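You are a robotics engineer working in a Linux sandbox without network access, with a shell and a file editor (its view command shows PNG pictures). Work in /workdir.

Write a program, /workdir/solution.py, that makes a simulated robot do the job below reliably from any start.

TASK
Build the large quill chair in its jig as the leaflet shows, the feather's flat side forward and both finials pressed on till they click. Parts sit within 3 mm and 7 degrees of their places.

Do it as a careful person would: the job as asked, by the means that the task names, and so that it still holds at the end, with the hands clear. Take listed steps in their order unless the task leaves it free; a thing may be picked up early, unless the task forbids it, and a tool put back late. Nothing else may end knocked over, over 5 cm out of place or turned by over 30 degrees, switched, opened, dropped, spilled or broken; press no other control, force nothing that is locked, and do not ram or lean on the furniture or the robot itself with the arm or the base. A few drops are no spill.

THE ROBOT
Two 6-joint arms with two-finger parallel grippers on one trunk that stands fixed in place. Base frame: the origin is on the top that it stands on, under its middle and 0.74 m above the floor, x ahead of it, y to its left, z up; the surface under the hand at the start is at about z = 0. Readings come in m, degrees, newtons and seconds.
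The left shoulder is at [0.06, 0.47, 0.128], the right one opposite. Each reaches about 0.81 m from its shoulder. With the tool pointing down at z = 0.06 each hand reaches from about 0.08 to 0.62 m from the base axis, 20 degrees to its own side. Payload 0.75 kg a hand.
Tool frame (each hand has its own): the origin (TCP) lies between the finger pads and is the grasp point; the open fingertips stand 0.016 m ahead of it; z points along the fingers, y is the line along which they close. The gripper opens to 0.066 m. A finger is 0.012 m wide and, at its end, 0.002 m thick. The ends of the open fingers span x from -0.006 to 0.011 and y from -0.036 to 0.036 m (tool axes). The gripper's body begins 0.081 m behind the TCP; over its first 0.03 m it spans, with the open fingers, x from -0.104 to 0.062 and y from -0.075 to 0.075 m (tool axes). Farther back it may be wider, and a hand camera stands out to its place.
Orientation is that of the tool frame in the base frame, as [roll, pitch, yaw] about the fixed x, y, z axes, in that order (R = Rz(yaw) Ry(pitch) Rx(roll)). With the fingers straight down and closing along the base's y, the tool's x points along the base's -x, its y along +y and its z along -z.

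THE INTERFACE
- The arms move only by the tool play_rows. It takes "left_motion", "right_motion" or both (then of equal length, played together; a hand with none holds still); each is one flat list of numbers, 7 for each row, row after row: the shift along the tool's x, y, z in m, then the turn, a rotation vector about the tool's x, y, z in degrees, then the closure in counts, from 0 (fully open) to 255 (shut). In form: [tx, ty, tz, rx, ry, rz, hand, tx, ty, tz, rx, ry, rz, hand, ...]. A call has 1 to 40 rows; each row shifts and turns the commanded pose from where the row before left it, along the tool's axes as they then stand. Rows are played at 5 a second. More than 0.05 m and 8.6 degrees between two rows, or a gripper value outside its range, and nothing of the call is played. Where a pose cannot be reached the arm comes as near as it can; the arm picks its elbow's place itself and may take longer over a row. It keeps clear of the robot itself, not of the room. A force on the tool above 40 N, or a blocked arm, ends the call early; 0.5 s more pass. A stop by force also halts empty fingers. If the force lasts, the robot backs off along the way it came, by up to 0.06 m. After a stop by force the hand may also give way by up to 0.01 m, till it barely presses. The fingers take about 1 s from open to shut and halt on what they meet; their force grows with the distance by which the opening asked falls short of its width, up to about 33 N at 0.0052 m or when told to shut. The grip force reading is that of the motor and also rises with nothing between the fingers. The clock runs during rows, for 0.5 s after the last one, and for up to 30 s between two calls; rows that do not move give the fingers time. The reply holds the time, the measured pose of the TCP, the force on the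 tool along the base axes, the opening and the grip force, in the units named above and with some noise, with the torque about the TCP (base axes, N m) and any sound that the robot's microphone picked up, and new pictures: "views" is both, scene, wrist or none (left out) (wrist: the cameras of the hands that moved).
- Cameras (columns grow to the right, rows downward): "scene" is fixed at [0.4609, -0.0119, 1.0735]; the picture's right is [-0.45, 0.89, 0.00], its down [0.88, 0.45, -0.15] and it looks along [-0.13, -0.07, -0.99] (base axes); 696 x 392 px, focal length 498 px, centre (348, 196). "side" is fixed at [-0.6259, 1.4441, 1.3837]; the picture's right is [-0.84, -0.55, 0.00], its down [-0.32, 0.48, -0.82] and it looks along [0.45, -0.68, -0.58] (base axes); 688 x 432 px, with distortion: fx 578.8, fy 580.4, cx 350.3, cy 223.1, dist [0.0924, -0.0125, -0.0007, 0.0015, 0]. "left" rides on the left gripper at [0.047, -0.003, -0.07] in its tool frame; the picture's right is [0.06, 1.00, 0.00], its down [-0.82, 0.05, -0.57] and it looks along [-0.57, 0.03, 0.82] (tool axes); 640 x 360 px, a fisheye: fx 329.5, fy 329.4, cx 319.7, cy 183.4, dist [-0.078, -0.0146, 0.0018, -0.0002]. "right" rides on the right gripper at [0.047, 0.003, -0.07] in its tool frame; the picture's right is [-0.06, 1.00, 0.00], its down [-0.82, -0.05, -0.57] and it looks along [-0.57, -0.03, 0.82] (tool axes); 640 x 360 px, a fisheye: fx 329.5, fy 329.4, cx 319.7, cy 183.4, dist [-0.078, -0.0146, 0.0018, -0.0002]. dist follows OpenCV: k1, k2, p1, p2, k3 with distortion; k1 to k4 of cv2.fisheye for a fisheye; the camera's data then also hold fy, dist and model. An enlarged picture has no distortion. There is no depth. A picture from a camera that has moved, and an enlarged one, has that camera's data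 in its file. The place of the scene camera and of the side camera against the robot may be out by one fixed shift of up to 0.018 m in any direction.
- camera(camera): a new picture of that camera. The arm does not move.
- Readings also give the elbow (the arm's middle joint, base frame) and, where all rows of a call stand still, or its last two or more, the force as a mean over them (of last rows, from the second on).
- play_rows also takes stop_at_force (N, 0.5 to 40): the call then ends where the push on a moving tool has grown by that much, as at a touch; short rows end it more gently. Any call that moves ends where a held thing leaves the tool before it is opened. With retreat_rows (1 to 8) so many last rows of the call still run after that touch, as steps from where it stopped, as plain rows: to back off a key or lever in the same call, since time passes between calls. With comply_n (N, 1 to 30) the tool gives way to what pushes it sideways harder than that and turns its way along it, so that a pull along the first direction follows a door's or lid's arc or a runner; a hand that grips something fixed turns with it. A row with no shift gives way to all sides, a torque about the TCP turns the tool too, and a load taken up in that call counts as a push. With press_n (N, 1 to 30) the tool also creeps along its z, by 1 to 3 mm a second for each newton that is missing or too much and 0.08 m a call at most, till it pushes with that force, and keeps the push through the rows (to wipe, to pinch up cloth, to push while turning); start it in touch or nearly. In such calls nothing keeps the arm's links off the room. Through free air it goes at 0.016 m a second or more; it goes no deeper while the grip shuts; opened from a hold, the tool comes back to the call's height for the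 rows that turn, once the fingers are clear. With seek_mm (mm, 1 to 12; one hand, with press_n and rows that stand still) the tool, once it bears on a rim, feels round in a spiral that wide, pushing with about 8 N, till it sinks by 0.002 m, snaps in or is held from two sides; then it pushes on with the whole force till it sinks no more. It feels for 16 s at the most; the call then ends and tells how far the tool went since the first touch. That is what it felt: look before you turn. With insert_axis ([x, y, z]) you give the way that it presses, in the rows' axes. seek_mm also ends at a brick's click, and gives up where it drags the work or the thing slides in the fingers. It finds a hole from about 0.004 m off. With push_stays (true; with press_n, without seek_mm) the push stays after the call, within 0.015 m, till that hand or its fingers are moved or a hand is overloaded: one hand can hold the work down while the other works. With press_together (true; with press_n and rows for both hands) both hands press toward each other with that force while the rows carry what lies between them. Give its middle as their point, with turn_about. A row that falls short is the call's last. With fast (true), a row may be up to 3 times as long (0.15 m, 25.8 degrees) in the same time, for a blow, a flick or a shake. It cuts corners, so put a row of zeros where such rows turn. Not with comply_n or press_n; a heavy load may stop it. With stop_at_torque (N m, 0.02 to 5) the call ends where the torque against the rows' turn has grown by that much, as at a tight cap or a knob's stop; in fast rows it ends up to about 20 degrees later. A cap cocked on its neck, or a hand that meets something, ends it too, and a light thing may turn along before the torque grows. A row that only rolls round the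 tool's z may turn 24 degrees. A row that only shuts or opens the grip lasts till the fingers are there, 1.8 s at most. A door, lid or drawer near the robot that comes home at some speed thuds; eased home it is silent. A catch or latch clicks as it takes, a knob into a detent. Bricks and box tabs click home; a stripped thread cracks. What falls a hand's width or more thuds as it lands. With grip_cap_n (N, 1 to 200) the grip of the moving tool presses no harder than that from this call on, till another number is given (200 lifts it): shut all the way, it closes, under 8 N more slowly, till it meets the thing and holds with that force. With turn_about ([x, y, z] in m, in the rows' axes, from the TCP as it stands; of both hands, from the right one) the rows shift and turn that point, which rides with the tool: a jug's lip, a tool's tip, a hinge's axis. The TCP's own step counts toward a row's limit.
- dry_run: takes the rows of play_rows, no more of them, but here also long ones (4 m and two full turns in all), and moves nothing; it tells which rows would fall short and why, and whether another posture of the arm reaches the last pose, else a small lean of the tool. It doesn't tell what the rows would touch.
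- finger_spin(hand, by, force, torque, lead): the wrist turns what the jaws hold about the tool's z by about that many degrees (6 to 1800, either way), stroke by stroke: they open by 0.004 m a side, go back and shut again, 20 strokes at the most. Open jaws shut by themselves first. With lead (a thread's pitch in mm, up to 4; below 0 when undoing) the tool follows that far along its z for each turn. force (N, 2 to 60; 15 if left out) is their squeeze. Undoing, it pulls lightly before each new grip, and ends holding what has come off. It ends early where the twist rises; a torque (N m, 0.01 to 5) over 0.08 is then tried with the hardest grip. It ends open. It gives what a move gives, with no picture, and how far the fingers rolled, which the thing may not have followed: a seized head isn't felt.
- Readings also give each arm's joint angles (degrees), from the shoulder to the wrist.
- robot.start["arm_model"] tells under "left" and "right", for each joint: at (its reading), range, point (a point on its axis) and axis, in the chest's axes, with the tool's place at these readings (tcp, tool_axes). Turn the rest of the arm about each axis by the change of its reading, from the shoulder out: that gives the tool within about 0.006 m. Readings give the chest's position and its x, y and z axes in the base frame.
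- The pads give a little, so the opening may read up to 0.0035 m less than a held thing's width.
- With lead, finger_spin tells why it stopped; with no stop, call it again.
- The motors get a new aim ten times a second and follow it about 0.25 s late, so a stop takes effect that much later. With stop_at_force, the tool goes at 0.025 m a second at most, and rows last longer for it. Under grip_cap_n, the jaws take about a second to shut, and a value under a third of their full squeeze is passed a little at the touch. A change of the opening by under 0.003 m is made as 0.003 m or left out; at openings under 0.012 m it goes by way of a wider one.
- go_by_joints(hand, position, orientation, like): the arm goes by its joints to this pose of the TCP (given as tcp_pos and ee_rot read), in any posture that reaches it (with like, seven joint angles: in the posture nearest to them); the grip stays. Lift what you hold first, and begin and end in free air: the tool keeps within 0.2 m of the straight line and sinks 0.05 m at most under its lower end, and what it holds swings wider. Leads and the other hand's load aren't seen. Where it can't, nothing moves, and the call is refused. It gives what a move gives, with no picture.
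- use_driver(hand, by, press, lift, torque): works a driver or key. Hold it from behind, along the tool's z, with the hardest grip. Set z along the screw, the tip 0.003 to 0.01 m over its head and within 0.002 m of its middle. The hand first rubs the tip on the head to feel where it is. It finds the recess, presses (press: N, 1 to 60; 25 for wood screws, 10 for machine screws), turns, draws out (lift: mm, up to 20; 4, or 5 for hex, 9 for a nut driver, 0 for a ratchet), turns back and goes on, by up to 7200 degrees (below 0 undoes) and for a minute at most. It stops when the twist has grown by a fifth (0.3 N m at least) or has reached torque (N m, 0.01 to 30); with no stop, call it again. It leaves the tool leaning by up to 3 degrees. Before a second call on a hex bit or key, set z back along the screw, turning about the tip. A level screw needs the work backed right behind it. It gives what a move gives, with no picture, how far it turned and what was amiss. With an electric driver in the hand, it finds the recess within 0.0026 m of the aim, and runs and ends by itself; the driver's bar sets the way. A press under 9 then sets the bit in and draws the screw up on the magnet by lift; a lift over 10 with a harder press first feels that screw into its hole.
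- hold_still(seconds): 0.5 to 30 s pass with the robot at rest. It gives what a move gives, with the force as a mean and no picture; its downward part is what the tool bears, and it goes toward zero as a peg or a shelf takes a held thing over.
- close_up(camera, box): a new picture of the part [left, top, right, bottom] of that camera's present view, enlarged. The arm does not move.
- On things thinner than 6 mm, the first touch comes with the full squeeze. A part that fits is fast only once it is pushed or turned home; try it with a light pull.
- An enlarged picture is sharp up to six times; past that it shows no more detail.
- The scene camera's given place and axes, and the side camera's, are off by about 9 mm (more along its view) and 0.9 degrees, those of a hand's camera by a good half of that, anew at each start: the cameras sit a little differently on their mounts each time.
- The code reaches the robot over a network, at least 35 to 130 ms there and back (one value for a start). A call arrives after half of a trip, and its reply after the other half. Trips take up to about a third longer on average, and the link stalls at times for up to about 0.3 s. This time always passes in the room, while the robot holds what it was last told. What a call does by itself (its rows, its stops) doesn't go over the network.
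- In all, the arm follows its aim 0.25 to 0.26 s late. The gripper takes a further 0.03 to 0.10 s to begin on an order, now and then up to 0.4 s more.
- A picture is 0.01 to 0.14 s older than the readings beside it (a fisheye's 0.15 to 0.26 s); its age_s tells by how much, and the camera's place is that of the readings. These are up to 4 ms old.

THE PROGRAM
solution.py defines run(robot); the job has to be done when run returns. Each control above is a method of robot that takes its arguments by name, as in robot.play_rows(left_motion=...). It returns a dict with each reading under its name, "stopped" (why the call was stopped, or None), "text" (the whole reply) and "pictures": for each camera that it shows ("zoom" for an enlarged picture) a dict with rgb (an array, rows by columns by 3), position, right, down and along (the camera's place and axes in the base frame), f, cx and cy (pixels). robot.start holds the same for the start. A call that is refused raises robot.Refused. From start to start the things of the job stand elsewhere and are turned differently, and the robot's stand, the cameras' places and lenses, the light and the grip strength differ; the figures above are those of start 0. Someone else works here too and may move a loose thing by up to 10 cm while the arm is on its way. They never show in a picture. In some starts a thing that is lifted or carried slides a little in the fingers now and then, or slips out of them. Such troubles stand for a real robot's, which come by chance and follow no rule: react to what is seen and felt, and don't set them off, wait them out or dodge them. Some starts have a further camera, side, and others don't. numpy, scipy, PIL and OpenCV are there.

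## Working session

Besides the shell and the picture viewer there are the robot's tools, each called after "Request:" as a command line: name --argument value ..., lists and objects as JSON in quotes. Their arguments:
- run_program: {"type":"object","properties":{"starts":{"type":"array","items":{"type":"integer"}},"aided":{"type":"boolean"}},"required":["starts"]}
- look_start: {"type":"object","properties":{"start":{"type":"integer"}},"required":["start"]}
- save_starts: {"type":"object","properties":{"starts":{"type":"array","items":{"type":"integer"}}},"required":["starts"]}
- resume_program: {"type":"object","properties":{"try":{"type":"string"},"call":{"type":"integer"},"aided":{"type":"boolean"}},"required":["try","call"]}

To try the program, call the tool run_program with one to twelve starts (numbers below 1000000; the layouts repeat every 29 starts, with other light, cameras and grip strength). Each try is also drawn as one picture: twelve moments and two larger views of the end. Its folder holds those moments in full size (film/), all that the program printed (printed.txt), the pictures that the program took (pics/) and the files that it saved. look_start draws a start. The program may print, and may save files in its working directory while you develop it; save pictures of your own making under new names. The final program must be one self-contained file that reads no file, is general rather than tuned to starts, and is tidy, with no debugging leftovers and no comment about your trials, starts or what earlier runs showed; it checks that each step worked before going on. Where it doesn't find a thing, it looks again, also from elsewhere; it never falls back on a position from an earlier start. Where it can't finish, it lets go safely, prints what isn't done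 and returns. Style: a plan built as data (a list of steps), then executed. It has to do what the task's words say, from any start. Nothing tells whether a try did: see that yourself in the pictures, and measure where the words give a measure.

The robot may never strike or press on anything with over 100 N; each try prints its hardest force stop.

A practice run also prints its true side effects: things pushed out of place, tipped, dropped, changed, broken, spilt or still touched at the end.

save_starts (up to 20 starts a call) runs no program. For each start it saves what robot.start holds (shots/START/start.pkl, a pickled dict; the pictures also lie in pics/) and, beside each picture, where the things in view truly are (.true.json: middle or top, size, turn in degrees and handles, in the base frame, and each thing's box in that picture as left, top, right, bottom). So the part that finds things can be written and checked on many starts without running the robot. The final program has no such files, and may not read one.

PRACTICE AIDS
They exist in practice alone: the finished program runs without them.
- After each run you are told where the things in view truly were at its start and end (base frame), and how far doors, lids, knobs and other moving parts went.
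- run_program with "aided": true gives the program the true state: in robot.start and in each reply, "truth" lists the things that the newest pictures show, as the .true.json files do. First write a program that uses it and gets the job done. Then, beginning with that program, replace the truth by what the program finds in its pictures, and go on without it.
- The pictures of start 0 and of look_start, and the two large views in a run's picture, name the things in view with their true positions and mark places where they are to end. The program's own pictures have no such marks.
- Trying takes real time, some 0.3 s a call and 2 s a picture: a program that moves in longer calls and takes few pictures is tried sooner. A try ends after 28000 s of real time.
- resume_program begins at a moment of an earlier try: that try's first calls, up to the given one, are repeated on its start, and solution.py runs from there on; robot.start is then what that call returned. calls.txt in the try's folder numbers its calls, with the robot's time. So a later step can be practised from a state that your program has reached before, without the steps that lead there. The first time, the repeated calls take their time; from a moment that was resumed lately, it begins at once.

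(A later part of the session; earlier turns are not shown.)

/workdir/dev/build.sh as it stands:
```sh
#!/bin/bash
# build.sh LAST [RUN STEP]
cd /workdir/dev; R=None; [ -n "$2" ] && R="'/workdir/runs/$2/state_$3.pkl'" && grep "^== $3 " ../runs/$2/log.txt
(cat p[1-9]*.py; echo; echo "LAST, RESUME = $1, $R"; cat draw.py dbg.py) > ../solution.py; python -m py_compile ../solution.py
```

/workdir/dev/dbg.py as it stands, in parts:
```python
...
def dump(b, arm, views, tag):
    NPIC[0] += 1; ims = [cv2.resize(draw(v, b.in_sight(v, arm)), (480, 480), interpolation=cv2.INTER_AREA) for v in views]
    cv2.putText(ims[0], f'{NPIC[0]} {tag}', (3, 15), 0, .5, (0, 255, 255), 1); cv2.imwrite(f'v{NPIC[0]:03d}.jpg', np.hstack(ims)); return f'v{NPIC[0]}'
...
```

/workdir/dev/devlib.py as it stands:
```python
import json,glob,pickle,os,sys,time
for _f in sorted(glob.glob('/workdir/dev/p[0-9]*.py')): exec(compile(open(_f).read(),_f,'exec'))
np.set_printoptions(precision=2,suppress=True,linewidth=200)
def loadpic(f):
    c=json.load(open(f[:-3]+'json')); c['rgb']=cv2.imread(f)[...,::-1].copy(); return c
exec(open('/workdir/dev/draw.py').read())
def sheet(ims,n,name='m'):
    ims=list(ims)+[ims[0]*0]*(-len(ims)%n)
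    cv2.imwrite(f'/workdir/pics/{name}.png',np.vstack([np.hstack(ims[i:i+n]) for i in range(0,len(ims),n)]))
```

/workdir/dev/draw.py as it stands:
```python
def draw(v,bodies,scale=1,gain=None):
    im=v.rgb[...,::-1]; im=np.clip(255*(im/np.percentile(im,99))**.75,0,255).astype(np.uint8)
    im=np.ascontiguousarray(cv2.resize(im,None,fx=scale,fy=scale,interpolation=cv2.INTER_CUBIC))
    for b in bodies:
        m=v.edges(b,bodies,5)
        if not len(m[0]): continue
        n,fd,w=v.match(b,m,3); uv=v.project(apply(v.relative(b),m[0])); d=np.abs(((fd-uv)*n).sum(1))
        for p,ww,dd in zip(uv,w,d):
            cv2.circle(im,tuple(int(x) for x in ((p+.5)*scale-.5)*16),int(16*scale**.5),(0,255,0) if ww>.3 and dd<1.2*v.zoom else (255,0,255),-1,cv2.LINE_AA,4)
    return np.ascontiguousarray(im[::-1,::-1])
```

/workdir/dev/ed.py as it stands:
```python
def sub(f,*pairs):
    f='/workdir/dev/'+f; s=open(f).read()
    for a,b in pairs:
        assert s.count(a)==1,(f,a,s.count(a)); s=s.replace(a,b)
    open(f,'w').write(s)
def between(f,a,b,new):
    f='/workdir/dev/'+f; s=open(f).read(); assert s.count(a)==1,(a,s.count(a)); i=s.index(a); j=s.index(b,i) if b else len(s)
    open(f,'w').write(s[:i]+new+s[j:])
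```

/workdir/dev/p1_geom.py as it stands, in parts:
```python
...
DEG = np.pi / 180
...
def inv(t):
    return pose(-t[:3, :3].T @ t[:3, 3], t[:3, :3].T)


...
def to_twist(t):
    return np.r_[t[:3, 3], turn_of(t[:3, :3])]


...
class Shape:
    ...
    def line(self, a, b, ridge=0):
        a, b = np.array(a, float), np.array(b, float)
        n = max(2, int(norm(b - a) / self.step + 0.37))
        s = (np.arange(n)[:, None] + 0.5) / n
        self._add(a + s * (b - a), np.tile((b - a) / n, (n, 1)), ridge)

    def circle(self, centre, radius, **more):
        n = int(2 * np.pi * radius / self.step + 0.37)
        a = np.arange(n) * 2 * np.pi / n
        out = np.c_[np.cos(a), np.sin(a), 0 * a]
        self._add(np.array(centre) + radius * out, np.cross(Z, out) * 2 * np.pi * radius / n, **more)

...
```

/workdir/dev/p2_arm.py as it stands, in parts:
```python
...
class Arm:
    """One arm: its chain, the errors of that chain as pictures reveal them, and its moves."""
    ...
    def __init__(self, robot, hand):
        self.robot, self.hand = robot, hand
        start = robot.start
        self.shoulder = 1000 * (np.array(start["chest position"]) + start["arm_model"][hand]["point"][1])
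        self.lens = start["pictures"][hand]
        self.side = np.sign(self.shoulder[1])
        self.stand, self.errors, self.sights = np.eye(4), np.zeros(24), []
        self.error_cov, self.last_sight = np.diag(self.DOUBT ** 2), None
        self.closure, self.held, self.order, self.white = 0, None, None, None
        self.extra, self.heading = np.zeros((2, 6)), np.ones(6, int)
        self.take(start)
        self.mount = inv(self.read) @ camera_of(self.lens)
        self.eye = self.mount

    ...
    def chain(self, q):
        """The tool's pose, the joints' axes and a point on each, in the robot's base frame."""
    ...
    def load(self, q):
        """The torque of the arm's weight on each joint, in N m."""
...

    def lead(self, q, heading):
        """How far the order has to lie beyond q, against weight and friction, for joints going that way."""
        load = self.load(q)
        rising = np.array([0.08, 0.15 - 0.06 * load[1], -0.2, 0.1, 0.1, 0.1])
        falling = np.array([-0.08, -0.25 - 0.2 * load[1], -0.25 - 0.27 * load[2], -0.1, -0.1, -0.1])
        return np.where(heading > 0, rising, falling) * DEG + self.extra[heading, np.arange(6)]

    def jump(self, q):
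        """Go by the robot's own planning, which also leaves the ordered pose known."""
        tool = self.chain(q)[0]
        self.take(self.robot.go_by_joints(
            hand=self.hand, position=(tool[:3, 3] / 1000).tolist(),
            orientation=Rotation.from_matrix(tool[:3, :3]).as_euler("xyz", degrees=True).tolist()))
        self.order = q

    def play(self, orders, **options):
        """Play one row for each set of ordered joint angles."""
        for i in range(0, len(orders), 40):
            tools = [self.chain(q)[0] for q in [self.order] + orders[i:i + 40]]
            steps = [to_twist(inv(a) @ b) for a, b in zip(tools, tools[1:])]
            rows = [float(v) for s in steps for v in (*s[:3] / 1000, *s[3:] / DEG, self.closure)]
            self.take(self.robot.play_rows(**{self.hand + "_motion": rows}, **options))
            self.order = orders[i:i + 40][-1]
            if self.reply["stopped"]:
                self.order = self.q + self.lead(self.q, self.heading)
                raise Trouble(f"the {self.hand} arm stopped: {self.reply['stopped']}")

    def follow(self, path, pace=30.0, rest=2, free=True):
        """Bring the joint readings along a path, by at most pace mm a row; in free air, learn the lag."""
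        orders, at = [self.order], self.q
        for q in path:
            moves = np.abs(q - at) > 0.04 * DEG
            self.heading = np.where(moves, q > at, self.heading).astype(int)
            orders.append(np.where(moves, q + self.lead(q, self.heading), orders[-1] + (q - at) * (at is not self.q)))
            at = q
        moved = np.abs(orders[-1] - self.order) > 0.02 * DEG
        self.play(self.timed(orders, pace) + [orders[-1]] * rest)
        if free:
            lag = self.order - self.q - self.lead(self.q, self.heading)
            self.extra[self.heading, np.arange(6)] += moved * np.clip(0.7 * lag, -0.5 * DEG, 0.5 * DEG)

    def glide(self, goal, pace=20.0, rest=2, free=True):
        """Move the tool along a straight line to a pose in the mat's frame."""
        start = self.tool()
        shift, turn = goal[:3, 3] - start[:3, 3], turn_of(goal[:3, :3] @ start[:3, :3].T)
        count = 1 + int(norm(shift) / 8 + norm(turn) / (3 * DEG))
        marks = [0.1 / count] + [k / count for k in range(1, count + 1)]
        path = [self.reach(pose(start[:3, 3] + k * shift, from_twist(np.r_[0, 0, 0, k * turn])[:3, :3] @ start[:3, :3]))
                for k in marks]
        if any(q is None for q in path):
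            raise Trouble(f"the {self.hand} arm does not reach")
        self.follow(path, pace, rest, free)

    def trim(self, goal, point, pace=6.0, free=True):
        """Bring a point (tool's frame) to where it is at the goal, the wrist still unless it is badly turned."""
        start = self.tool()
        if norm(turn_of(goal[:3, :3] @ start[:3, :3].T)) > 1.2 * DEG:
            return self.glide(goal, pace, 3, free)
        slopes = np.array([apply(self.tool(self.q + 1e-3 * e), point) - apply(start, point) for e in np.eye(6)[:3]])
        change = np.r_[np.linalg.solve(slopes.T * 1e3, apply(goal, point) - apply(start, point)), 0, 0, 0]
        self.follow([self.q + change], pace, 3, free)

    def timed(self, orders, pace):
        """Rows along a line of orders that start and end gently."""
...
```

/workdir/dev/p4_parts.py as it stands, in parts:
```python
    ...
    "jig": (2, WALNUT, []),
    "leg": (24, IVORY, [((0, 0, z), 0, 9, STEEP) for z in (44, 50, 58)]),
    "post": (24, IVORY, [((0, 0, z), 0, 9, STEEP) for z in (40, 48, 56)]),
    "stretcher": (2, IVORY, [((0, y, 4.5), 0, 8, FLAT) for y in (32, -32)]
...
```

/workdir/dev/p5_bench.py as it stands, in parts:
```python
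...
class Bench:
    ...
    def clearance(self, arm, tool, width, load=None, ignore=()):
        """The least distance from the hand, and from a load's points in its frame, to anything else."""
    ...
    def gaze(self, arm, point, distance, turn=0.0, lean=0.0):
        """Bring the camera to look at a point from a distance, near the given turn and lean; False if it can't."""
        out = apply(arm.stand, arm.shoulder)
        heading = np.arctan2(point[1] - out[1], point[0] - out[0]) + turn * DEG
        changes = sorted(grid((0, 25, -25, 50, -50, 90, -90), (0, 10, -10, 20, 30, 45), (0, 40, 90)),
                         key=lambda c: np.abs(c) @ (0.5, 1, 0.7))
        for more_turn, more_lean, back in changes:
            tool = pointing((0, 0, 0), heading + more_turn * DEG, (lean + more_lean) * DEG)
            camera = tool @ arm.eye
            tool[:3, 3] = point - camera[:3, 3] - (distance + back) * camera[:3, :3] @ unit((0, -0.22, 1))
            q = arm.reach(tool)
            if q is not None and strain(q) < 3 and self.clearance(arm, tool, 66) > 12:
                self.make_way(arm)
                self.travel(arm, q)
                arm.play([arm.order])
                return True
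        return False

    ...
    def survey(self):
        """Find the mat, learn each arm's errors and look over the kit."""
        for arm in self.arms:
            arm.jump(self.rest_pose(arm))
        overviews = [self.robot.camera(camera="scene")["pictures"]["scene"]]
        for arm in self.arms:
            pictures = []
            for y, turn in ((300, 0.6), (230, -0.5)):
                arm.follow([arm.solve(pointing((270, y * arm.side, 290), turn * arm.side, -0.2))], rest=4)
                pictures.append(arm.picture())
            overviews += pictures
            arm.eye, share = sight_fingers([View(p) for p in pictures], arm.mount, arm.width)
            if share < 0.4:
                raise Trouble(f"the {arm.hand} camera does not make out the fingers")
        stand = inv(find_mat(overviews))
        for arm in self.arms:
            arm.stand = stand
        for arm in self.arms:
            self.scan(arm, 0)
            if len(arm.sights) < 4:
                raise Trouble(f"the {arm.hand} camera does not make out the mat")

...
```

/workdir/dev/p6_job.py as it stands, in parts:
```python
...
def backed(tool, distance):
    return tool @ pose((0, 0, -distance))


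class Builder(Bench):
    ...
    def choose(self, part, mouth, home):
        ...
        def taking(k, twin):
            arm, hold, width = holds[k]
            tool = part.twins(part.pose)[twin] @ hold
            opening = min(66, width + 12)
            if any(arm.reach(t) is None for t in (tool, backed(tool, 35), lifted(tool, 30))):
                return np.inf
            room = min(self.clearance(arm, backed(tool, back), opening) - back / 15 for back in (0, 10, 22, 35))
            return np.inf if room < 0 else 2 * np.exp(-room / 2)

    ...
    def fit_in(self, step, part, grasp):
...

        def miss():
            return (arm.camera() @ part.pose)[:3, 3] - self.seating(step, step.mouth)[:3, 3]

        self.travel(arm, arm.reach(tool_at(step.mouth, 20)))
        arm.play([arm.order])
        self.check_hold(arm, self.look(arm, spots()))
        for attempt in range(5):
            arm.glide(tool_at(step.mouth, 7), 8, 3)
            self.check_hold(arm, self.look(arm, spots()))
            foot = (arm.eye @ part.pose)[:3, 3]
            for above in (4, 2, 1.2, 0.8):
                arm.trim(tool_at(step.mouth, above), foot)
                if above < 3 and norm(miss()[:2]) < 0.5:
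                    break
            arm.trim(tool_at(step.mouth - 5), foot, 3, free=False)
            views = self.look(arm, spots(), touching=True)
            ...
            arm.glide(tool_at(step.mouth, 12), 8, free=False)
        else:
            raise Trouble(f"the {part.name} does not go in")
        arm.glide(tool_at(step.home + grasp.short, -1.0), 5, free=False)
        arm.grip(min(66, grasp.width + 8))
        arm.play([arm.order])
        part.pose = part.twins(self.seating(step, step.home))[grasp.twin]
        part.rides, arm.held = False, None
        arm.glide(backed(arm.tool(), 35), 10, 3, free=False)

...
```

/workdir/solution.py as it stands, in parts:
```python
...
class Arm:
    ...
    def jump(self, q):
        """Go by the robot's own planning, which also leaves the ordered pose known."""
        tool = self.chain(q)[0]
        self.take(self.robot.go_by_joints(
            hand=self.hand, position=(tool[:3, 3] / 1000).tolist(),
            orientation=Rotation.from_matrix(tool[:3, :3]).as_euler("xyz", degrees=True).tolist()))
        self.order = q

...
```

```bash
cd /workdir/dev; cat > an5.py <<'E'
from devlib import *
D=pickle.load(open(sys.argv[1],'rb')); O=np.array([d[1] for d in D])/DEG; Q=np.array([d[2] for d in D])/DEG; n=len(D)//2
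im=np.full((600,1500,3),255,'u1')
for h in range(2):
  for j in range(6):
    o,q=O[h*n:(h+1)*n,j],Q[h*n:(h+1)*n,j]; c=o[0]; P=lambda i:(int(j*250+125+(o[i]-c)*70),int(h*300+150-(q[i]-c)*70))
    cv2.line(im,(j*250+15,h*300+260),(j*250+235,h*300+40),(200,200,200),1)
    for i in range(1,n): cv2.line(im,P(i-1),P(i),(255,0,0) if i<56 else (0,0,255),1); cv2.circle(im,P(i),1,(0,0,0),-1)
cv2.imwrite('../pics/m.png',im); print(Q[-5:]-O[-5:])
E
python an5.py ../runs/016_start0/steps.pkl
```

```text
[[-0.2   0.31  0.01 -0.1  -0.1  -0.4 ]
 [-0.18  0.35  0.03 -0.13 -0.06 -0.37]
 [-0.19  0.34  0.14 -0.12 -0.16 -0.4 ]
 [-0.24  0.39  0.13  0.01 -0.08 -0.52]
 [-0.21  0.44  0.12 -0.02 -0.02 -0.47]]
```

View /workdir/pics/m.png

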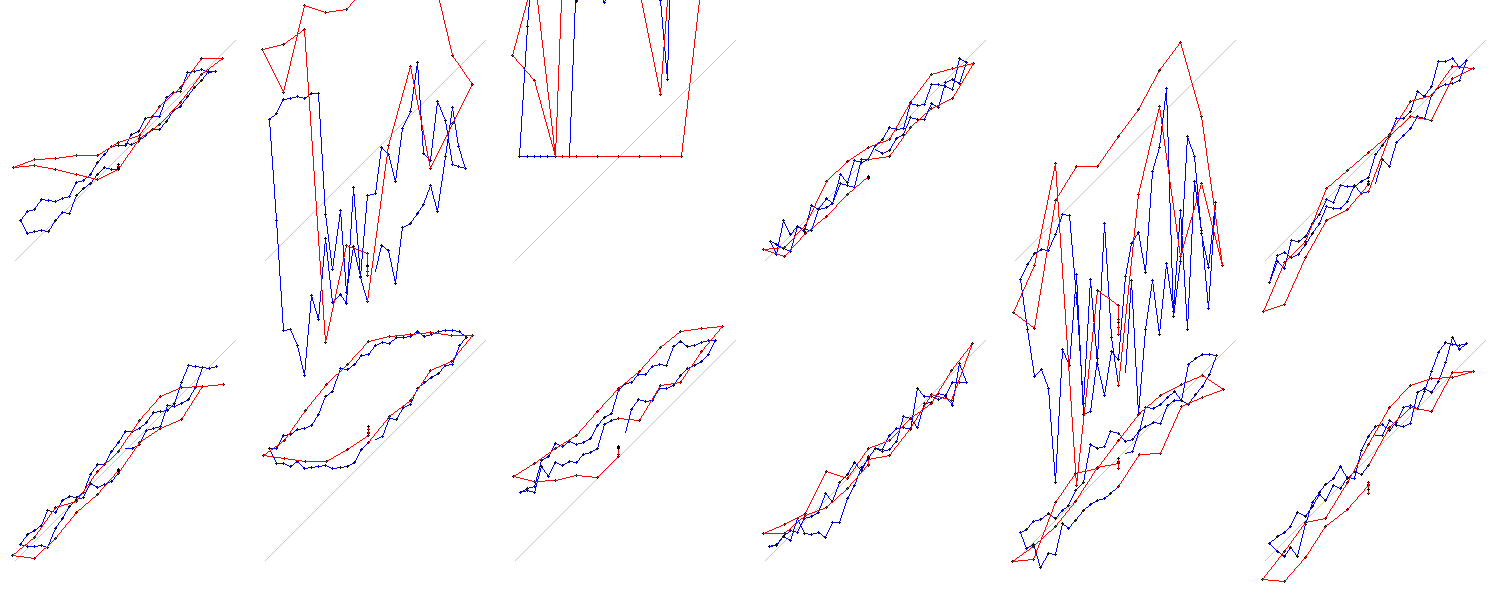

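```bash
cd /workdir/dev; cat > an6.py <<'E'
from devlib import *
np.set_printoptions(precision=3)
D=pickle.load(open('../runs/016_start0/steps.pkl','rb')); O=np.array([d[1] for d in D])/DEG; Q=np.array([d[2] for d in D])/DEG; J=np.array([d[3] for d in D]); n=len(D)//2
print(J[-6:]); print(Q[-6:]); J6=J[:,[0,1,3,4,5,6]]
for j in range(6):
    p=np.polyfit(J6[n:,j],Q[n:,j],1); print(j,p,np.std(Q[n:,j]-np.polyval(p,J6[n:,j])))
class R: start=pickle.load(open('../shots/0/start.pkl','rb'))
a=Arm(R,'left')
T=[a.chain(q*DEG)[0] for q in Q[-5:]]
for t in T: print(to_twist(inv(T[0])@t)*[1,1,1,57,57,57])
print(R.start['left_tcp_pos'],R.start['left_ee_rot'],R.start['pictures']['left']['right'],R.start['pictures']['left']['position'])
E
python an6.py; tail -5 ../runs/016_start0/calls.txt | cut -c1-300
```

```text
[[34.5  3.2  0.  98.7 -2.8 53.7  8.3]
 [34.2  3.5  0.  99.  -3.2 53.8  8.1]
 [34.2  3.5  0.  99.  -3.2 53.8  8.1]
 [34.2  3.5  0.  99.1 -3.2 53.8  8.1]
 [34.2  3.5  0.  99.1 -3.2 53.8  8.1]
 [34.2  3.5  0.  99.2 -3.2 53.8  8.1]]
[[-34.535   3.267  98.664   2.832  53.691  -8.446]
 [-34.2     3.476  98.96    3.177  53.734  -8.097]
 [-34.177   3.512  98.984   3.151  53.772  -8.063]
 [-34.195   3.503  99.094   3.164  53.673  -8.091]
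 [-34.238   3.553  99.081   3.292  53.751  -8.209]
 [-34.207   3.601  99.071   3.261  53.81   -8.164]]
0 [-0.995 -0.188] 0.03997374500237009
1 [0.997 0.034] 0.03545334923366157
2 [1.    0.015] 0.0435364902389327
3 [-0.991  0.044] 0.0504113258906667
4 [ 1.    -0.052] 0.05341992615705314
5 [-1.008 -0.013] 0.06000126189704065
[0. 0. 0. 0. 0. 0.]
[ 0.369  0.133  0.383  0.     0.099 -0.   ]
[ 0.734  0.042  0.768  0.     0.099 -0.   ]
[ 1.02   0.086  1.078 -0.099  0.199 -0.001]
[ 1.267  0.265  1.405 -0.099  0.298 -0.001]
[0.2872, 0.0231, 0.2268] [179.1, -0.4, 179.7] [-0.055  0.998  0.016] [0.24  0.019 0.297]
160 200.8 s play_rows
161 202.4 s play_rows
162 204.1 s play_rows
163 205.7 s play_rows
164 207.3 s play_rows
```

```bash
cd /workdir/dev; python - <<'E'
from ed import *
between('p2_arm.py','    def lead(self','    def jump','''    def lead(self, q, heading):
        """How far the order has to lie beyond q against weight, and against friction for joints on the move."""
        load = self.load(q)
        weight = np.array([0, -0.05 - 0.13 * load[1], -0.22 - 0.135 * load[2], 0, 0, 0])
        friction = np.array([0.08, 0.2 + 0.07 * load[1], 0.03 + 0.135 * load[2], 0.1, 0.1, 0.1])
        return (weight + self.lag[:, 0] + heading * (np.abs(friction) + self.lag[:, 1])) * DEG

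    def note_lag(self, q, heading, travelled):
        """Correct the leads by how far from q the joints that moved came to rest."""
        for j in np.flatnonzero(heading):
            far, h = min(1.0, travelled[j] / DEG), np.array([1, heading[j]])
            cov = self.lag_cov[j] + np.diag([0.03 ** 2 + far * 0.12 ** 2, far * 0.03 ** 2])
            gain = cov @ h / (h @ cov @ h + 0.06 ** 2)
            self.lag[j] += gain * np.clip((q[j] - self.q[j]) / DEG, -0.7, 0.7)
            self.lag_cov[j] = cov - np.outer(gain, h @ cov)

''')
between('p2_arm.py','    def follow(self','    def glide','''    def follow(self, path, pace=30.0, rest=3, free=True):
        """Bring the joint readings along a path, by at most pace mm a row, and ease the orders at its end
        so that the joints do not creep on. In free air the leads are learnt."""
        orders, at, heading = [self.order], self.q, np.zeros(6)
        for q in path:
            moves = np.abs(q - at) > 0.025 * DEG
            heading, at = np.where(moves, np.sign(q - at), heading), np.where(moves, q, at)
            orders.append(np.where(heading, q + self.lead(q, heading), self.order))
        travelled, eased = np.abs(at - self.q), np.where(heading, path[-1] + self.lead(at, 0), self.order)
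        self.play(self.timed(orders, pace) + [orders[-1]] * rest + [eased])
        if free:
            self.note_lag(path[-1], heading, travelled)

''')
sub('p2_arm.py',('self.extra, self.heading = np.zeros((2, 6)), np.ones(6, int)','self.lag, self.lag_cov = np.zeros((6, 2)), np.tile(np.diag([0.15, 0.08]) ** 2, (6, 1, 1))'),
('self.lead(self.q, self.heading)','self.lead(self.q, 0)'),('def glide(self, goal, pace=20.0, rest=2, free=True)','def glide(self, goal, pace=20.0, free=True)'),('self.follow(path, pace, rest, free)','self.follow(path, pace, free)'),
('self.glide(goal, pace, 3, free)','self.glide(goal, pace, free)'),('[self.q + change], pace, 3, free','[self.q + change], pace, free'),('pace=30.0, rest=3, free=True','pace=30.0, free=True'),('[orders[-1]] * rest +','[orders[-1]] * 3 +'))
sub('p5_bench.py',("                arm.play([arm.order])\n",""),(", rest=4)",")"))
sub('p6_job.py',("35)))\n        arm.play([arm.order])\n","35)))\n"),("20)))\n        arm.play([arm.order])\n","20)))\n"),("7), 8, 3)","7), 8)"),("35), 10, 3, free","35), 10, free"),
("            room = min(self.clearance(arm, backed(tool, back), opening) - back / 15 for back in (0, 10, 22, 35))","            room = min(self.clearance(arm, backed(tool, back), opening) - back / 15 for back in (0, 10, 22, 35))\n            room = min(room, self.clearance(arm, tool, width, ignore=[part]))"))
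sub('p4_parts.py',("for z in (44, 50, 58)","for z in (49, 56, 63)"),("for z in (40, 48, 56)","for z in (42, 49, 56)"))
E
python - <<'E'
from devlib import *
class R: start=pickle.load(open('../shots/0/start.pkl','rb'))
a=Arm(R,'left')
for q in ([-34,3.3,99,3,53,-8],[-65,49,46,3,60,-7]):
    q=np.array(q)*DEG; print(a.load(q),a.lead(q,1)/DEG,a.lead(q,-1)/DEG)
E
./build.sh 3
```

```text
[ 0.    5.57  3.94 -0.03  0.31 -0.  ] [ 0.08 -0.18 -0.19  0.1   0.1   0.1 ] [-0.08 -1.36 -1.31 -0.1  -0.1  -0.1 ]
[ 0.    9.64  4.02 -0.03  0.32  0.  ] [ 0.08 -0.43 -0.19  0.1   0.1   0.1 ] [-0.08 -2.18 -1.34 -0.1  -0.1  -0.1 ]
```

Request:
run_program --starts '[0]'

```text
start 0: the program ran to its end; ended at 224 s after 103 calls; force stops 0; side effects: qc leg0 is still touched; picture: runs/017_start0/film.png
truly, at the start (base frame, m): swan quill leg middle [0.455, 0.22, 0.054], turned -90.0 degrees; swan quill leg middle [0.455, 0.172, 0.054], turned -90.0 degrees; swan quill leg middle [0.455, 0.124, 0.054], turned -90.0 degrees; swan quill leg middle [0.455, 0.076, 0.054], turned -90.0 degrees; quill stretcher frame middle [0.35, 0.085, 0.023], turned -90.0 degrees; maple seat frame middle [0.339, 0.265, 0.022], turned -117.0 degrees; long quill post middle [0.465, -0.236, 0.08], turned -90.0 degrees; long quill post middle [0.465, -0.348, 0.08], turned -90.0 degrees; maple back rail middle [0.38, -0.25, 0.023], turned -90.0 degrees; feather splat middle [0.465, -0.289, 0.055], turned -90.0 degrees; arched crest rail middle [0.33, -0.25, 0.028], turned -90.0 degrees; drop-in seat pad middle [0.46, -0.448, 0.019], turned 165.0 degrees; brass finial middle [0.341, -0.378, 0.017], turned -106.0 degrees; brass finial middle [0.332, -0.466, 0.017], turned 129.0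 degrees; weighted chair jig middle [0.325, -0.08, 0.023], turned -90.0 degrees; chair job board middle [0.36, -0.08, 0.014], turned -90.0 degrees
truly, at the end (base frame, m): swan quill leg middle [0.352, -0.113, 0.092], turned -118.0 degrees; swan quill leg middle [0.455, 0.172, 0.054], turned -90.0 degrees; swan quill leg middle [0.455, 0.124, 0.054], turned -90.0 degrees; swan quill leg middle [0.455, 0.076, 0.054], turned -90.0 degrees; quill stretcher frame middle [0.35, 0.085, 0.023], turned -90.0 degrees; maple seat frame middle [0.339, 0.265, 0.022], turned -117.0 degrees; long quill post middle [0.465, -0.236, 0.08], turned -90.0 degrees; long quill post middle [0.465, -0.348, 0.08], turned -90.0 degrees; maple back rail middle [0.38, -0.25, 0.023], turned -90.0 degrees; feather splat middle [0.465, -0.289, 0.055], turned -90.0 degrees; arched crest rail middle [0.33, -0.25, 0.028], turned -90.0 degrees; drop-in seat pad middle [0.46, -0.448, 0.019], turned 166.0 degrees; brass finial middle [0.341, -0.378, 0.017], turned -106.0 degrees; brass finial middle [0.332, -0.466, 0.017], turned 129.0 degrees; weighted chair jig middle [0.325, -0.08, 0.023], turned -90.0 degrees; chair job board middle [0.36, -0.08, 0.014], turned -90.0 degrees
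, line 1648, in build
    return _build(b, step)
  File "solution.py", line 1531, in build
    self.fit_in(step, part, grasp)
    ~~~~~~~~~~~^^^^^^^^^^^^^^^^^^^
  File "solution.py", line 1502, in fit_in
    raise Trouble(f"the {part.name} does not go in")
<run_path>.Trouble: the leg does not go in
```

```bash
cd /workdir; cat runs/017_start0/log.txt | head -60
```

```text
== 0 rear right leg call 37 t 88 cpu 45
 choose left [ 0.  0. 49.] head -30 lean 25 q [-34.  11. 112.   5.  32. -10.] -> head -60 lean 25 q [-64.  49.  45.   3.  61.  -7.] short 0.00 0s
    grip 23 width 23.20
  look#42 l ok  802/852 d [-0.6 -0.2  0.2] 
   meas take leg 0.77/322 d [ 0.   0.   0.   0.2 -0.1  0. ] at [ 95.1 300.   10.1] ax [-0.1 -0.1] yaw -30.0 v1
    trim [-1.1 -0.2 -1. ] [-0.1  1.   0.2] F [-2.5  1.2 -2.6]
    grip 0 width 7.80
  look#48 l ok T 572/600 d [ 0.4 -0.7  0.5] 
   meas take leg 0.89/278 d [0.2 0.4 0.5 0.5 0.1 0. ] at [ 95.2 299.8  10.7] ax [-0.3 -0.6] yaw -30.0 v2
  look#52 l ok  730/799 d [-0.3 -0.5  1.1] 
   meas check_hold leg 0.91/316 d [ 0.  -0.2  0.1 -0.2 -0.2  0. ] at [-10.7 -34.9  61.4] ax [0.1 0.7] yaw -60.5 v3
  look#55 l ok  565/631 d [-0.1 -0.7  0.3] 
   meas check_hold leg 0.89/320 d [-0.  -0.2  0.2 -0.3 -0.2  0. ] at [ -7.5 -31.8  37.6] ax [ 0.2 -0.3] yaw -59.9 v4
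    trim [ 1.6 -0.8  2.7] [-0.  -0.3 -0. ] F [  5.9 -12.1   2.8]
    trim [ 1.  -0.5  6.4] [ 0.1 -0.2  0.1] F [ 0.2 -1.9  1.5]
    trim [ 0.2  1.  -8.1] [-0.1  0.8  0.2] F [ 12.  -20.6   0.9]
    trim [-0.8  3.  -3.1] [-0.2  0.8  0.2] F [-4.3  9.1 -5.2]
    trim [-1.3  0.3  5.3] [0.1 0.6 0.2] F [-6.9 11.6 -2.2]
  look#62 l ok T 557/600 d [-0.4 -1.   0.6] 
   meas check_hold leg 0.92/315 d [ 0.8 -0.2  0.2 -0.3 -1.2  0. ] at [ -9.2 -33.6  36.8] ax [-0.2  0.4] yaw -60.2 v5
  look#66 l ok  557/691 d [-0.  -0.8 -0.3] 
   meas check_hold leg 0.92/312 d [ 0.8 -0.3  0.2 -0.3 -1.2  0. ] at [ -9.2 -33.9  45.7] ax [0.1 0.1] yaw -60.0 v6
    trim [ 0.1 -0.7  0.3] [0.1 0.5 0.2] F [-8.3 14.8 -4.3]
    trim [-0.3  0.1 -3. ] [0.  0.9 0.2] F [-0.7  0.9 -0.4]
    trim [ 1.  -2.6  4.5] [0.1 0.2 0.3] F [  9.8 -18.5   5.9]
  look#71 l ok T 569/631 d [-0.5 -0.4  1.1] 
   meas check_hold leg 0.90/331 d [ 0.8 -0.3  0.2 -0.4 -1.2  0. ] at [ -7.3 -35.3  36.2] ax [0.  0.1] yaw -59.9 v7
  look#75 l ok  425/640 d [-0.2 -0.8  2.1] jig:0.5 
   meas check_hold leg 0.91/311 d [ 0.8 -0.3  0.2 -0.4 -1.2  0. ] at [ -8.2 -33.3  40.5] ax [-0.   0.3] yaw -59.9 v8
    trim [-1.   2.2 -0.8] [-0.   0.4 -0. ] F [-5.5 12.3 -5.5]
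    trim [ 0.7 -1.3  3.6] [ 0.1 -0.4 -0. ] F [  8.3 -15.    4.2]
    trim [-0.2  0.8  1.4] [-0.   0.3 -0.1] F [-7.2 15.9 -3.9]
    trim [0.4 0.1 5.6] [-0.  0.  0.] F [-10.2  21.1  -4. ]
    trim [ 2.1 -3.3  4.7] [-0.1 -0.2  0.1] F [  7.9 -15.1   8.3]
  look#82 l ok T 572/626 d [-0.5 -0.4 -0.6] 
   meas check_hold leg 0.89/353 d [-2.  -0.3  0.3 -0.4  2.1 -0. ] at [ -7.8 -33.3  35.2] ax [ 1.4 -2.8] yaw -60.0 v9
  look#86 l ok  568/615 d [-0.3 -0.6 -0.5] 
   meas check_hold leg 0.91/338 d [-2.  -0.3  0.3 -0.4  2.2 -0. ] at [ -9.  -31.7  35.9] ax [ 0.4 -0.6] yaw -60.2 v10
    trim [-0.3  0.4  0.9] [0.1 0.3 0.2] F [-2.7  4.6 -2.3]
    trim [-0.3  0.5 -0.1] [0.2 0.6 0.3] F [  4.7 -10.1   1.2]
    trim [-0.   0.2 -1.8] [0.2 0.7 0.3] F [-1.9  5.  -2.4]
    trim [ 0.4 -0.9  4.1] [0.2 0.6 0.3] F [ 4.7 -9.2  1.6]
  look#92 l ok T 591/647 d [-0.2 -0.9  0.7] 
   meas check_hold leg 0.90/355 d [-2.2 -0.4  0.3 -0.4  2.3 -0. ] at [ -7.8 -34.   35.7] ax [ 0.3 -0.5] yaw -60.1 v11
  look#96 l ok  543/670 d [-0.2 -1.2  0.9] 
   meas check_hold leg 0.91/332 d [-2.2 -0.4  0.3 -0.4  2.4 -0. ] at [ -8.4 -32.9  41.9] ax [ 0.2 -0.1] yaw -60.1 v12
    trim [ 0.4 -0.4  4.9] [0.2 0.1 0. ] F [-8.1 13.8 -2.9]
    trim [ 0.6 -0.8 -1.5] [0.1 0.5 0. ] F [-2.1  4.9 -2.6]
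    trim [-0.   0.2 -1.7] [0.1 0.7 0. ] F [-0.6 -0.6 -1.9]
    trim [ 0.5 -0.1  3.4] [ 0.1  0.9 -0. ] F [-1.3  1.7 -2.2]
  look#102 l ok T 554/631 d [-0.2 -0.9  0.5] 
   meas check_hold leg 0.91/364 d [-2.4 -0.3  0.3 -0.4  2.7 -0. ] at [ -8.  -33.1  35.1] ax [ 0.7 -1.1] yaw -60.1 v13
Traceback (most recent call last):
  File "solution.py", line 1659, in run
    else: _run(P)
          ~~~~^^^
  File "solution.py", line 1569, in run
    builder.build(step)
    ~~~~~~~~~~~~~^^^^^^
  File "solution.py", line 1648, in build
```

```bash
cd /workdir/dev; cat > exp4.py <<'E'
import pickle
def run(robot):
    arm=Arm(robot,'left'); out=[]; rng=np.random.default_rng(1)
    for q0 in (np.array([-64,38,50,3,65,-7.])*DEG, np.array([-40,10,100,25,42,-10.])*DEG):
        arm.jump(q0) if arm.order is None else arm.follow([q0])
        arm.play([q0]*4)
        for k in range(45):
            o=q0+rng.uniform(-1,1,6)*np.array([.6,1.8,1.3,.6,.6,.6])*DEG*(k%3!=2)+(k%3==2)*(arm.order-q0+rng.uniform(-.3,.3,6)*DEG)
            for n in range(3):
                arm.play([o]); out.append((arm.reply['t'],o,arm.q,arm.reply['left_joint angles'],arm.reply['left_wrist_force']))
    pickle.dump(out,open('steps.pkl','wb'))
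E
cat p[1-2]*.py exp4.py > ../solution.py
cat > an5.py <<'E'
from devlib import *
D=pickle.load(open(sys.argv[1],'rb')); O=np.array([d[1] for d in D])/DEG; Q=np.array([d[2] for d in D])/DEG; n=len(D)//2
im=np.full((1000,1500,3),255,'u1')
for r,(h,j) in enumerate([(0,0),(0,1),(0,2),(0,4),(1,1),(1,2)]):
    o,q=O[h*n:(h+1)*n,j],Q[h*n:(h+1)*n,j]; c=o.mean(); s=[100,35,45,100,35,45][r]
    for v,col in((o,(255,0,0)),(q,(0,0,255))):
        P=lambda i:(int(10+i*11),int(r*165+90-(v[i]-c)*s))
        for i in range(1,n): cv2.line(im,P(i-1),P(i),col,1); cv2.circle(im,P(i),2,col,-1)
cv2.imwrite('../pics/m.png',im); print(np.diff([d[0] for d in D[:5]]))
E
```

```text
(no output)
```

Request:
run_program --starts '[0]'

```text
start 0: the program ran to its end; ended at 232 s after 274 calls; force stops 0; side effects: none; picture: runs/018_start0/film.png
truly, at the start (base frame, m): swan quill leg middle [0.455, 0.22, 0.054], turned -90.0 degrees; swan quill leg middle [0.455, 0.172, 0.054], turned -90.0 degrees; swan quill leg middle [0.455, 0.124, 0.054], turned -90.0 degrees; swan quill leg middle [0.455, 0.076, 0.054], turned -90.0 degrees; quill stretcher frame middle [0.35, 0.085, 0.023], turned -90.0 degrees; maple seat frame middle [0.339, 0.265, 0.022], turned -117.0 degrees; long quill post middle [0.465, -0.236, 0.08], turned -90.0 degrees; long quill post middle [0.465, -0.348, 0.08], turned -90.0 degrees; maple back rail middle [0.38, -0.25, 0.023], turned -90.0 degrees; feather splat middle [0.465, -0.289, 0.055], turned -90.0 degrees; arched crest rail middle [0.33, -0.25, 0.028], turned -90.0 degrees; drop-in seat pad middle [0.46, -0.448, 0.019], turned 165.0 degrees; brass finial middle [0.341, -0.378, 0.017], turned -106.0 degrees; brass finial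 middle [0.332, -0.466, 0.017], turned 129.0 degrees; weighted chair jig middle [0.325, -0.08, 0.023], turned -90.0 degrees; chair job board middle [0.36, -0.08, 0.014], turned -90.0 degrees
truly, at the end (base frame, m): swan quill leg middle [0.455, 0.22, 0.054], turned -90.0 degrees; swan quill leg middle [0.455, 0.172, 0.054], turned -90.0 degrees; swan quill leg middle [0.455, 0.124, 0.054], turned -90.0 degrees; swan quill leg middle [0.455, 0.076, 0.054], turned -90.0 degrees; quill stretcher frame middle [0.35, 0.085, 0.023], turned -90.0 degrees; maple seat frame middle [0.339, 0.265, 0.022], turned -117.0 degrees; long quill post middle [0.465, -0.236, 0.08], turned -90.0 degrees; long quill post middle [0.465, -0.348, 0.08], turned -90.0 degrees; maple back rail middle [0.38, -0.25, 0.023], turned -90.0 degrees; feather splat middle [0.465, -0.289, 0.055], turned -90.0 degrees; arched crest rail middle [0.33, -0.25, 0.028], turned -90.0 degrees; drop-in seat pad middle [0.46, -0.448, 0.019], turned 166.0 degrees; brass finial middle [0.341, -0.378, 0.017], turned -106.0 degrees; brass finial middle [0.332, -0.466, 0.017], turned 129.0 degrees; chair leaflet middle [0.638, -0.002, 0.133], turned -91.0 degrees; weighted chair jig middle [0.325, -0.08, 0.023], turned -90.0 degrees
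```

```bash
cd /workdir/dev; python an5.py ../runs/018_start0/steps.pkl
```

```text
[0.8 0.8 0.8 0.8]
```

View /workdir/pics/m.png

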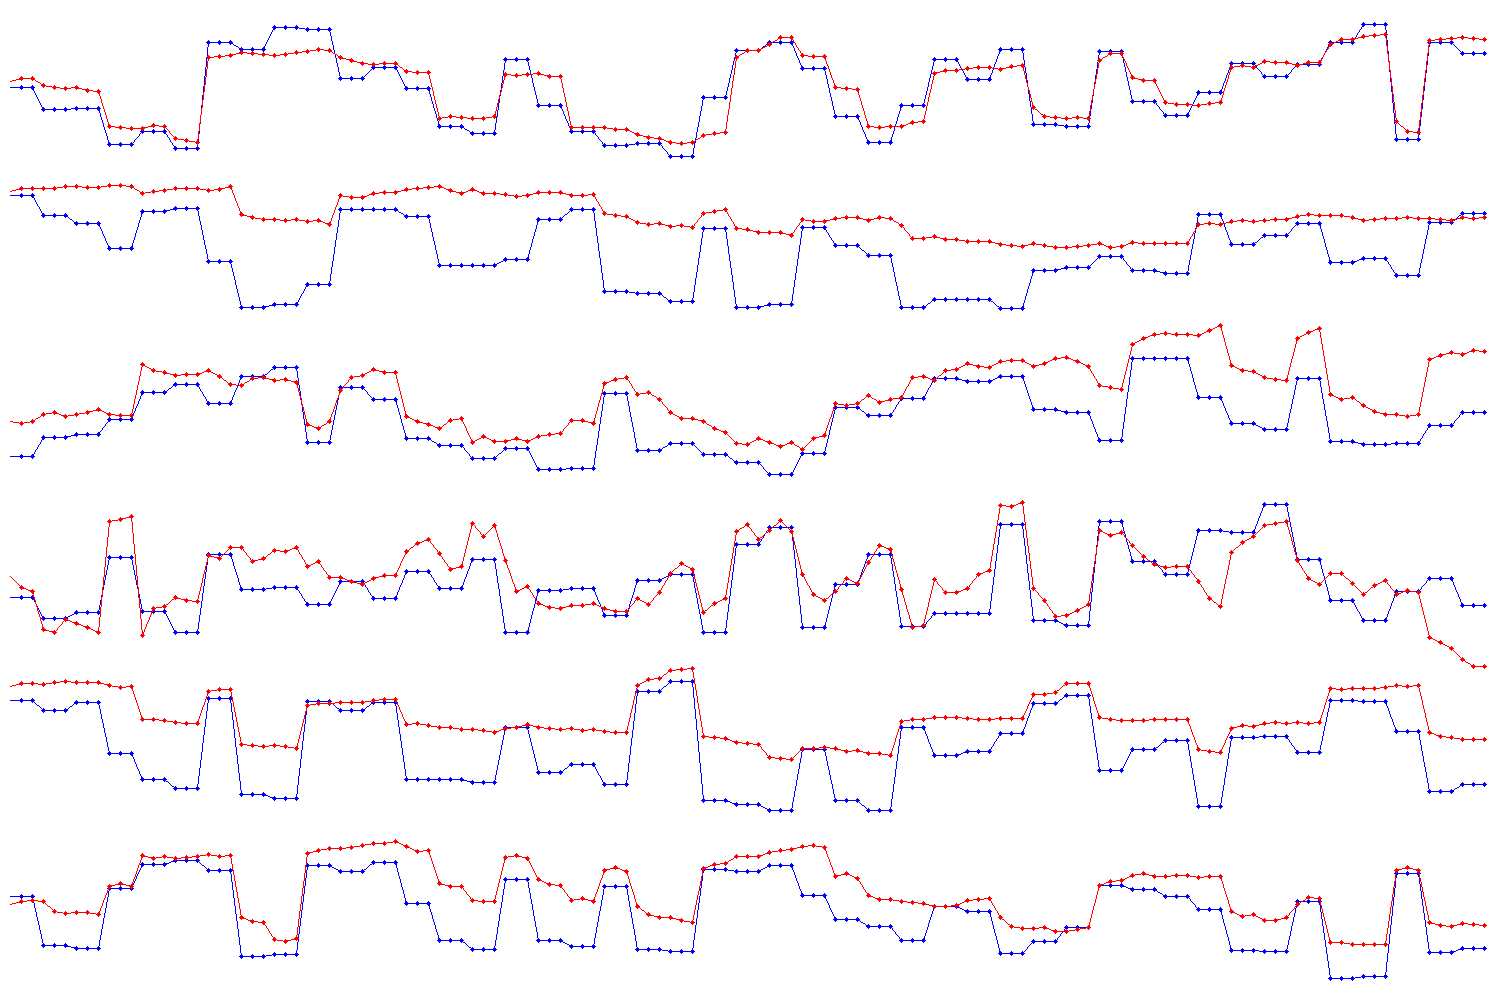

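```bash
cd /workdir/dev; cat > an6.py <<'E'
from devlib import *
np.set_printoptions(precision=2)
D=pickle.load(open('../runs/018_start0/steps.pkl','rb')); O=np.array([d[1] for d in D])/DEG; Q=np.array([d[2] for d in D])/DEG; J=np.array([d[3] for d in D])[:,[0,1,3,4,5,6]]*[-1,1,1,-1,1,-1]; n=len(D)//2
print('J-Q',(J-Q)[:n].mean(0),(J-Q)[:n].std(0))
class R: start=pickle.load(open('../shots/0/start.pkl','rb'))
a=Arm(R,'left')
for i in list(range(99,135)): print(i,O[i]-O[:n].mean(0),Q[i]-O[i],np.array(D[i][4]))
E
python an6.py
```

```text
J-Q [ 0.   -0.05  0.08 -0.02  0.02  0.05] [0.04 0.05 0.09 0.05 0.08 0.05]
99 [ 0.38 -0.04 -0.47 -0.27  0.64  0.48] [-0.09  0.37  1.22 -0.14 -0.09  0.03] [-8.8 15.5 -5.1]
100 [ 0.38 -0.04 -0.47 -0.27  0.64  0.48] [-0.02  0.24  1.19 -0.21 -0.14  0.05] [-9.3 18.  -5.5]
101 [ 0.38 -0.04 -0.47 -0.27  0.64  0.48] [-0.02  0.27  1.14 -0.21 -0.12  0.05] [-8.7 16.3 -4.4]
102 [-0.11 -0.45  1.36 -0.41  0.24 -0.63] [ 0.23  0.81  0.31 -0.11  0.15  0.36] [ 4.1 -8.5  3.8]
103 [-0.11 -0.45  1.36 -0.41  0.24 -0.63] [ 0.2   0.77  0.46 -0.09  0.05  0.32] [ 5.4 -9.3  2.9]
104 [-0.11 -0.45  1.36 -0.41  0.24 -0.63] [ 0.2   0.77  0.54 -0.09 -0.03  0.32] [ 4.4 -8.9  4. ]
105 [-0.26 -0.52  1.38 -0.61  0.1  -0.67] [0.13 0.84 0.54 0.1  0.07 0.17] [-2.6  5.9 -2. ]
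106 [-0.26 -0.52  1.38 -0.61  0.1  -0.67] [0.12 0.86 0.52 0.11 0.08 0.15] [-2.6  7.5 -1.6]
107 [-0.26 -0.52  1.38 -0.61  0.1  -0.67] [0.12 0.86 0.52 0.11 0.08 0.15] [-2.9  7.  -1.3]
108 [-0.03  1.16  0.5   0.06  0.54 -0.44] [-0.13 -0.3   1.37 -0.2  -0.51 -0.18] [ 0.3 -2.   5.5]
109 [-0.03  1.16  0.5   0.06  0.54 -0.44] [-0.11 -0.26  1.5  -0.25 -0.68 -0.06] [ 0.6 -0.4  5.2]
110 [-0.03  1.16  0.5   0.06  0.54 -0.44] [-0.1  -0.29  1.6  -0.25 -0.76 -0.06] [ 0.7 -1.7  4.6]
111 [ 0.27  0.29 -0.08  0.49  0.53 -0.41] [-0.04  0.67  1.29 -0.33 -0.2   0.03] [-6.2 12.5 -4.4]
112 [ 0.27  0.29 -0.08  0.49  0.53 -0.41] [-0.02  0.69  1.18 -0.3  -0.1  -0.05] [-5.9 11.5 -5.2]
113 [ 0.27  0.29 -0.08  0.49  0.53 -0.41] [-0.04  0.66  1.15 -0.29 -0.05 -0.07] [-4.8 11.7 -5.7]
114 [ 0.14  0.57 -0.22  0.62  0.81 -0.25] [ 0.14  0.43  1.17 -0.1  -0.22 -0.12] [-3.7  7.1 -2.5]
115 [ 0.14  0.57 -0.22  0.62  0.81 -0.25] [ 0.14  0.46  1.12 -0.1  -0.19 -0.12] [-2.3  6.4 -1.9]
116 [ 0.14  0.57 -0.22  0.62  0.81 -0.25] [ 0.14  0.46  1.1  -0.1  -0.18 -0.12] [-2.8  6.  -1.8]
117 [ 0.26  0.89  0.92 -0.29  0.25  0.29] [-0.01  0.22  0.9   0.18 -0.01 -0.2 ] [ 2.4 -5.8  3.8]
118 [ 0.26  0.89  0.92 -0.29  0.25  0.29] [ 0.01  0.26  1.04  0.17 -0.19 -0.18] [ 3.1 -6.3  4.6]
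119 [ 0.26  0.89  0.92 -0.29  0.25  0.29] [ 0.02  0.24  1.12  0.17 -0.24 -0.18] [ 3.  -6.5  3.6]
120 [ 0.48 -0.21 -0.49 -0.59 -0.15  0.26] [-0.02  1.33  1.06 -0.05  0.26  0.11] [-3.3  5.  -4.2]
121 [ 0.48 -0.21 -0.49 -0.59 -0.15  0.26] [ 0.03  1.34  0.94 -0.12  0.27  0.1 ] [-2.9  4.7 -4.5]
122 [ 0.48 -0.21 -0.49 -0.59 -0.15  0.26] [ 0.03  1.28  0.99 -0.11  0.17  0.09] [-2.   5.1 -4.8]
123 [ 0.65 -0.1  -0.53 -0.87 -0.35  0.41] [-0.11  1.08  0.85  0.21  0.26 -0.02] [-4.6 10.2 -4.3]
124 [ 0.65 -0.1  -0.53 -0.87 -0.35  0.41] [-0.11  1.12  0.72  0.2   0.35 -0.01] [-5.3 10.9 -3.6]
125 [ 0.65 -0.1  -0.53 -0.87 -0.35  0.41] [-0.1   1.14  0.65  0.2   0.4  -0.  ] [-5.6  9.1 -4.2]
126 [-0.49 -0.59 -0.51  0.28 -0.07 -0.57] [ 0.18  1.64  0.63 -0.22 -0.02  0.16] [  9.2 -20.3   3.6]
127 [-0.49 -0.59 -0.51  0.28 -0.07 -0.57] [ 0.07  1.66  0.59 -0.11  0.01  0.11] [  9.2 -20.    2.6]
128 [-0.49 -0.59 -0.51  0.28 -0.07 -0.57] [ 0.07  1.62  0.64 -0.1  -0.    0.1 ] [  9.2 -18.6   2.5]
129 [ 0.47  0.92 -0.12 -0.03  0.07  0.37] [ 0.02  0.11  1.46 -0.15 -0.59 -0.01] [ 3.7 -7.3  4. ]
130 [ 0.47  0.92 -0.12 -0.03  0.07  0.37] [ 0.04  0.09  1.54 -0.11 -0.64 -0.11] [ 2.2 -5.   3. ]
131 [ 0.47  0.92 -0.12 -0.03  0.07  0.37] [ 0.04  0.06  1.62 -0.11 -0.7  -0.1 ] [ 3.6 -5.8  3.8]
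132 [ 0.37  1.19  0.16  0.26 -0.21  0.57] [ 0.16 -0.13  1.29 -0.26 -0.54  0.01] [ 1.  -1.3  3.2]
133 [ 0.37  1.19  0.16  0.26 -0.21  0.57] [ 0.15 -0.14  1.37 -0.25 -0.6  -0.  ] [0.8 0.2 3.9]
134 [ 0.37  1.19  0.16  0.26 -0.21  0.57] [ 0.14 -0.13  1.37 -0.25 -0.61 -0.02] [0.1 0.5 4.1]
```

```bash
cd /workdir/dev; cat > an6.py <<'E'
from devlib import *
np.set_printoptions(precision=2)
D=pickle.load(open('../runs/018_start0/steps.pkl','rb')); O=np.array([d[1] for d in D])/DEG; Q=np.array([d[2] for d in D])/DEG; J=np.array([d[3] for d in D])[:,[0,1,3,4,5,6]]*[-1,1,1,-1,1,-1]; n=len(D)//2
Q=(Q+J)/2
for h in (0,1):
    i=np.arange(h*n+5,(h+1)*n,3); E=Q-O; S=np.tanh((O[i]-Q[i-3]+E[i].mean(0))/.15)
    for j in (0,3,4,5):
        others=[k for k in range(6) if k!=j]
        A=np.c_[E[i][:,others],O[i]-O[i].mean(0),S[:,j],np.ones(len(i)),(i-i.mean())/n]; c=np.linalg.lstsq(A,E[i,j],rcond=None)[0]
        print(h,j,'E',c[:5],'O',c[5:11],'fr,c,t',c[11:],'res %.2f of %.2f'%(np.std(E[i,j]-A@c),np.std(E[i,j])))
E
python an6.py
```

```text
0 0 E [-0.01 -0.04 -0.22 -0.08  0.08] O [ 0.04  0.   -0.02 -0.04  0.03  0.06] fr,c,t [-0.15  0.05  0.02] res 0.06 of 0.14
0 3 E [-0.24  0.   -0.11  0.07 -0.48] O [-0.15  0.04 -0.   -0.1  -0.08 -0.11] fr,c,t [-0.12  0.01  0.15] res 0.08 of 0.20
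0 4 E [-0.39 -0.05 -0.6  -0.05  0.06] O [-0.08 -0.04 -0.12  0.03  0.12  0.15] fr,c,t [-0.13  0.53  0.13] res 0.13 of 0.27
0 5 E [ 0.08  0.03  0.02 -0.52 -0.04] O [-0.   -0.01 -0.   -0.12 -0.09 -0.05] fr,c,t [-0.13 -0.03  0.08] res 0.09 of 0.16
1 0 E [-0.01 -0.04 -0.11 -0.1   0.12] O [-0.   -0.02  0.01 -0.01  0.04 -0.03] fr,c,t [-0.17  0.05 -0.01] res 0.05 of 0.16
1 3 E [-0.41  0.02  0.03  0.02 -0.66] O [-0.24 -0.01  0.06 -0.12  0.11 -0.16] fr,c,t [-0.02 -0.08  0.03] res 0.10 of 0.24
1 4 E [-0.11 -0.08 -0.25  0.04  0.13] O [-0.02 -0.07 -0.14  0.11 -0.09  0.06] fr,c,t [-0.15  0.23 -0.22] res 0.10 of 0.22
1 5 E [-0.05 -0.03  0.01 -0.9   0.12] O [-0.18 -0.06  0.04 -0.27  0.11 -0.2 ] fr,c,t [0.   0.02 0.1 ] res 0.12 of 0.28
```

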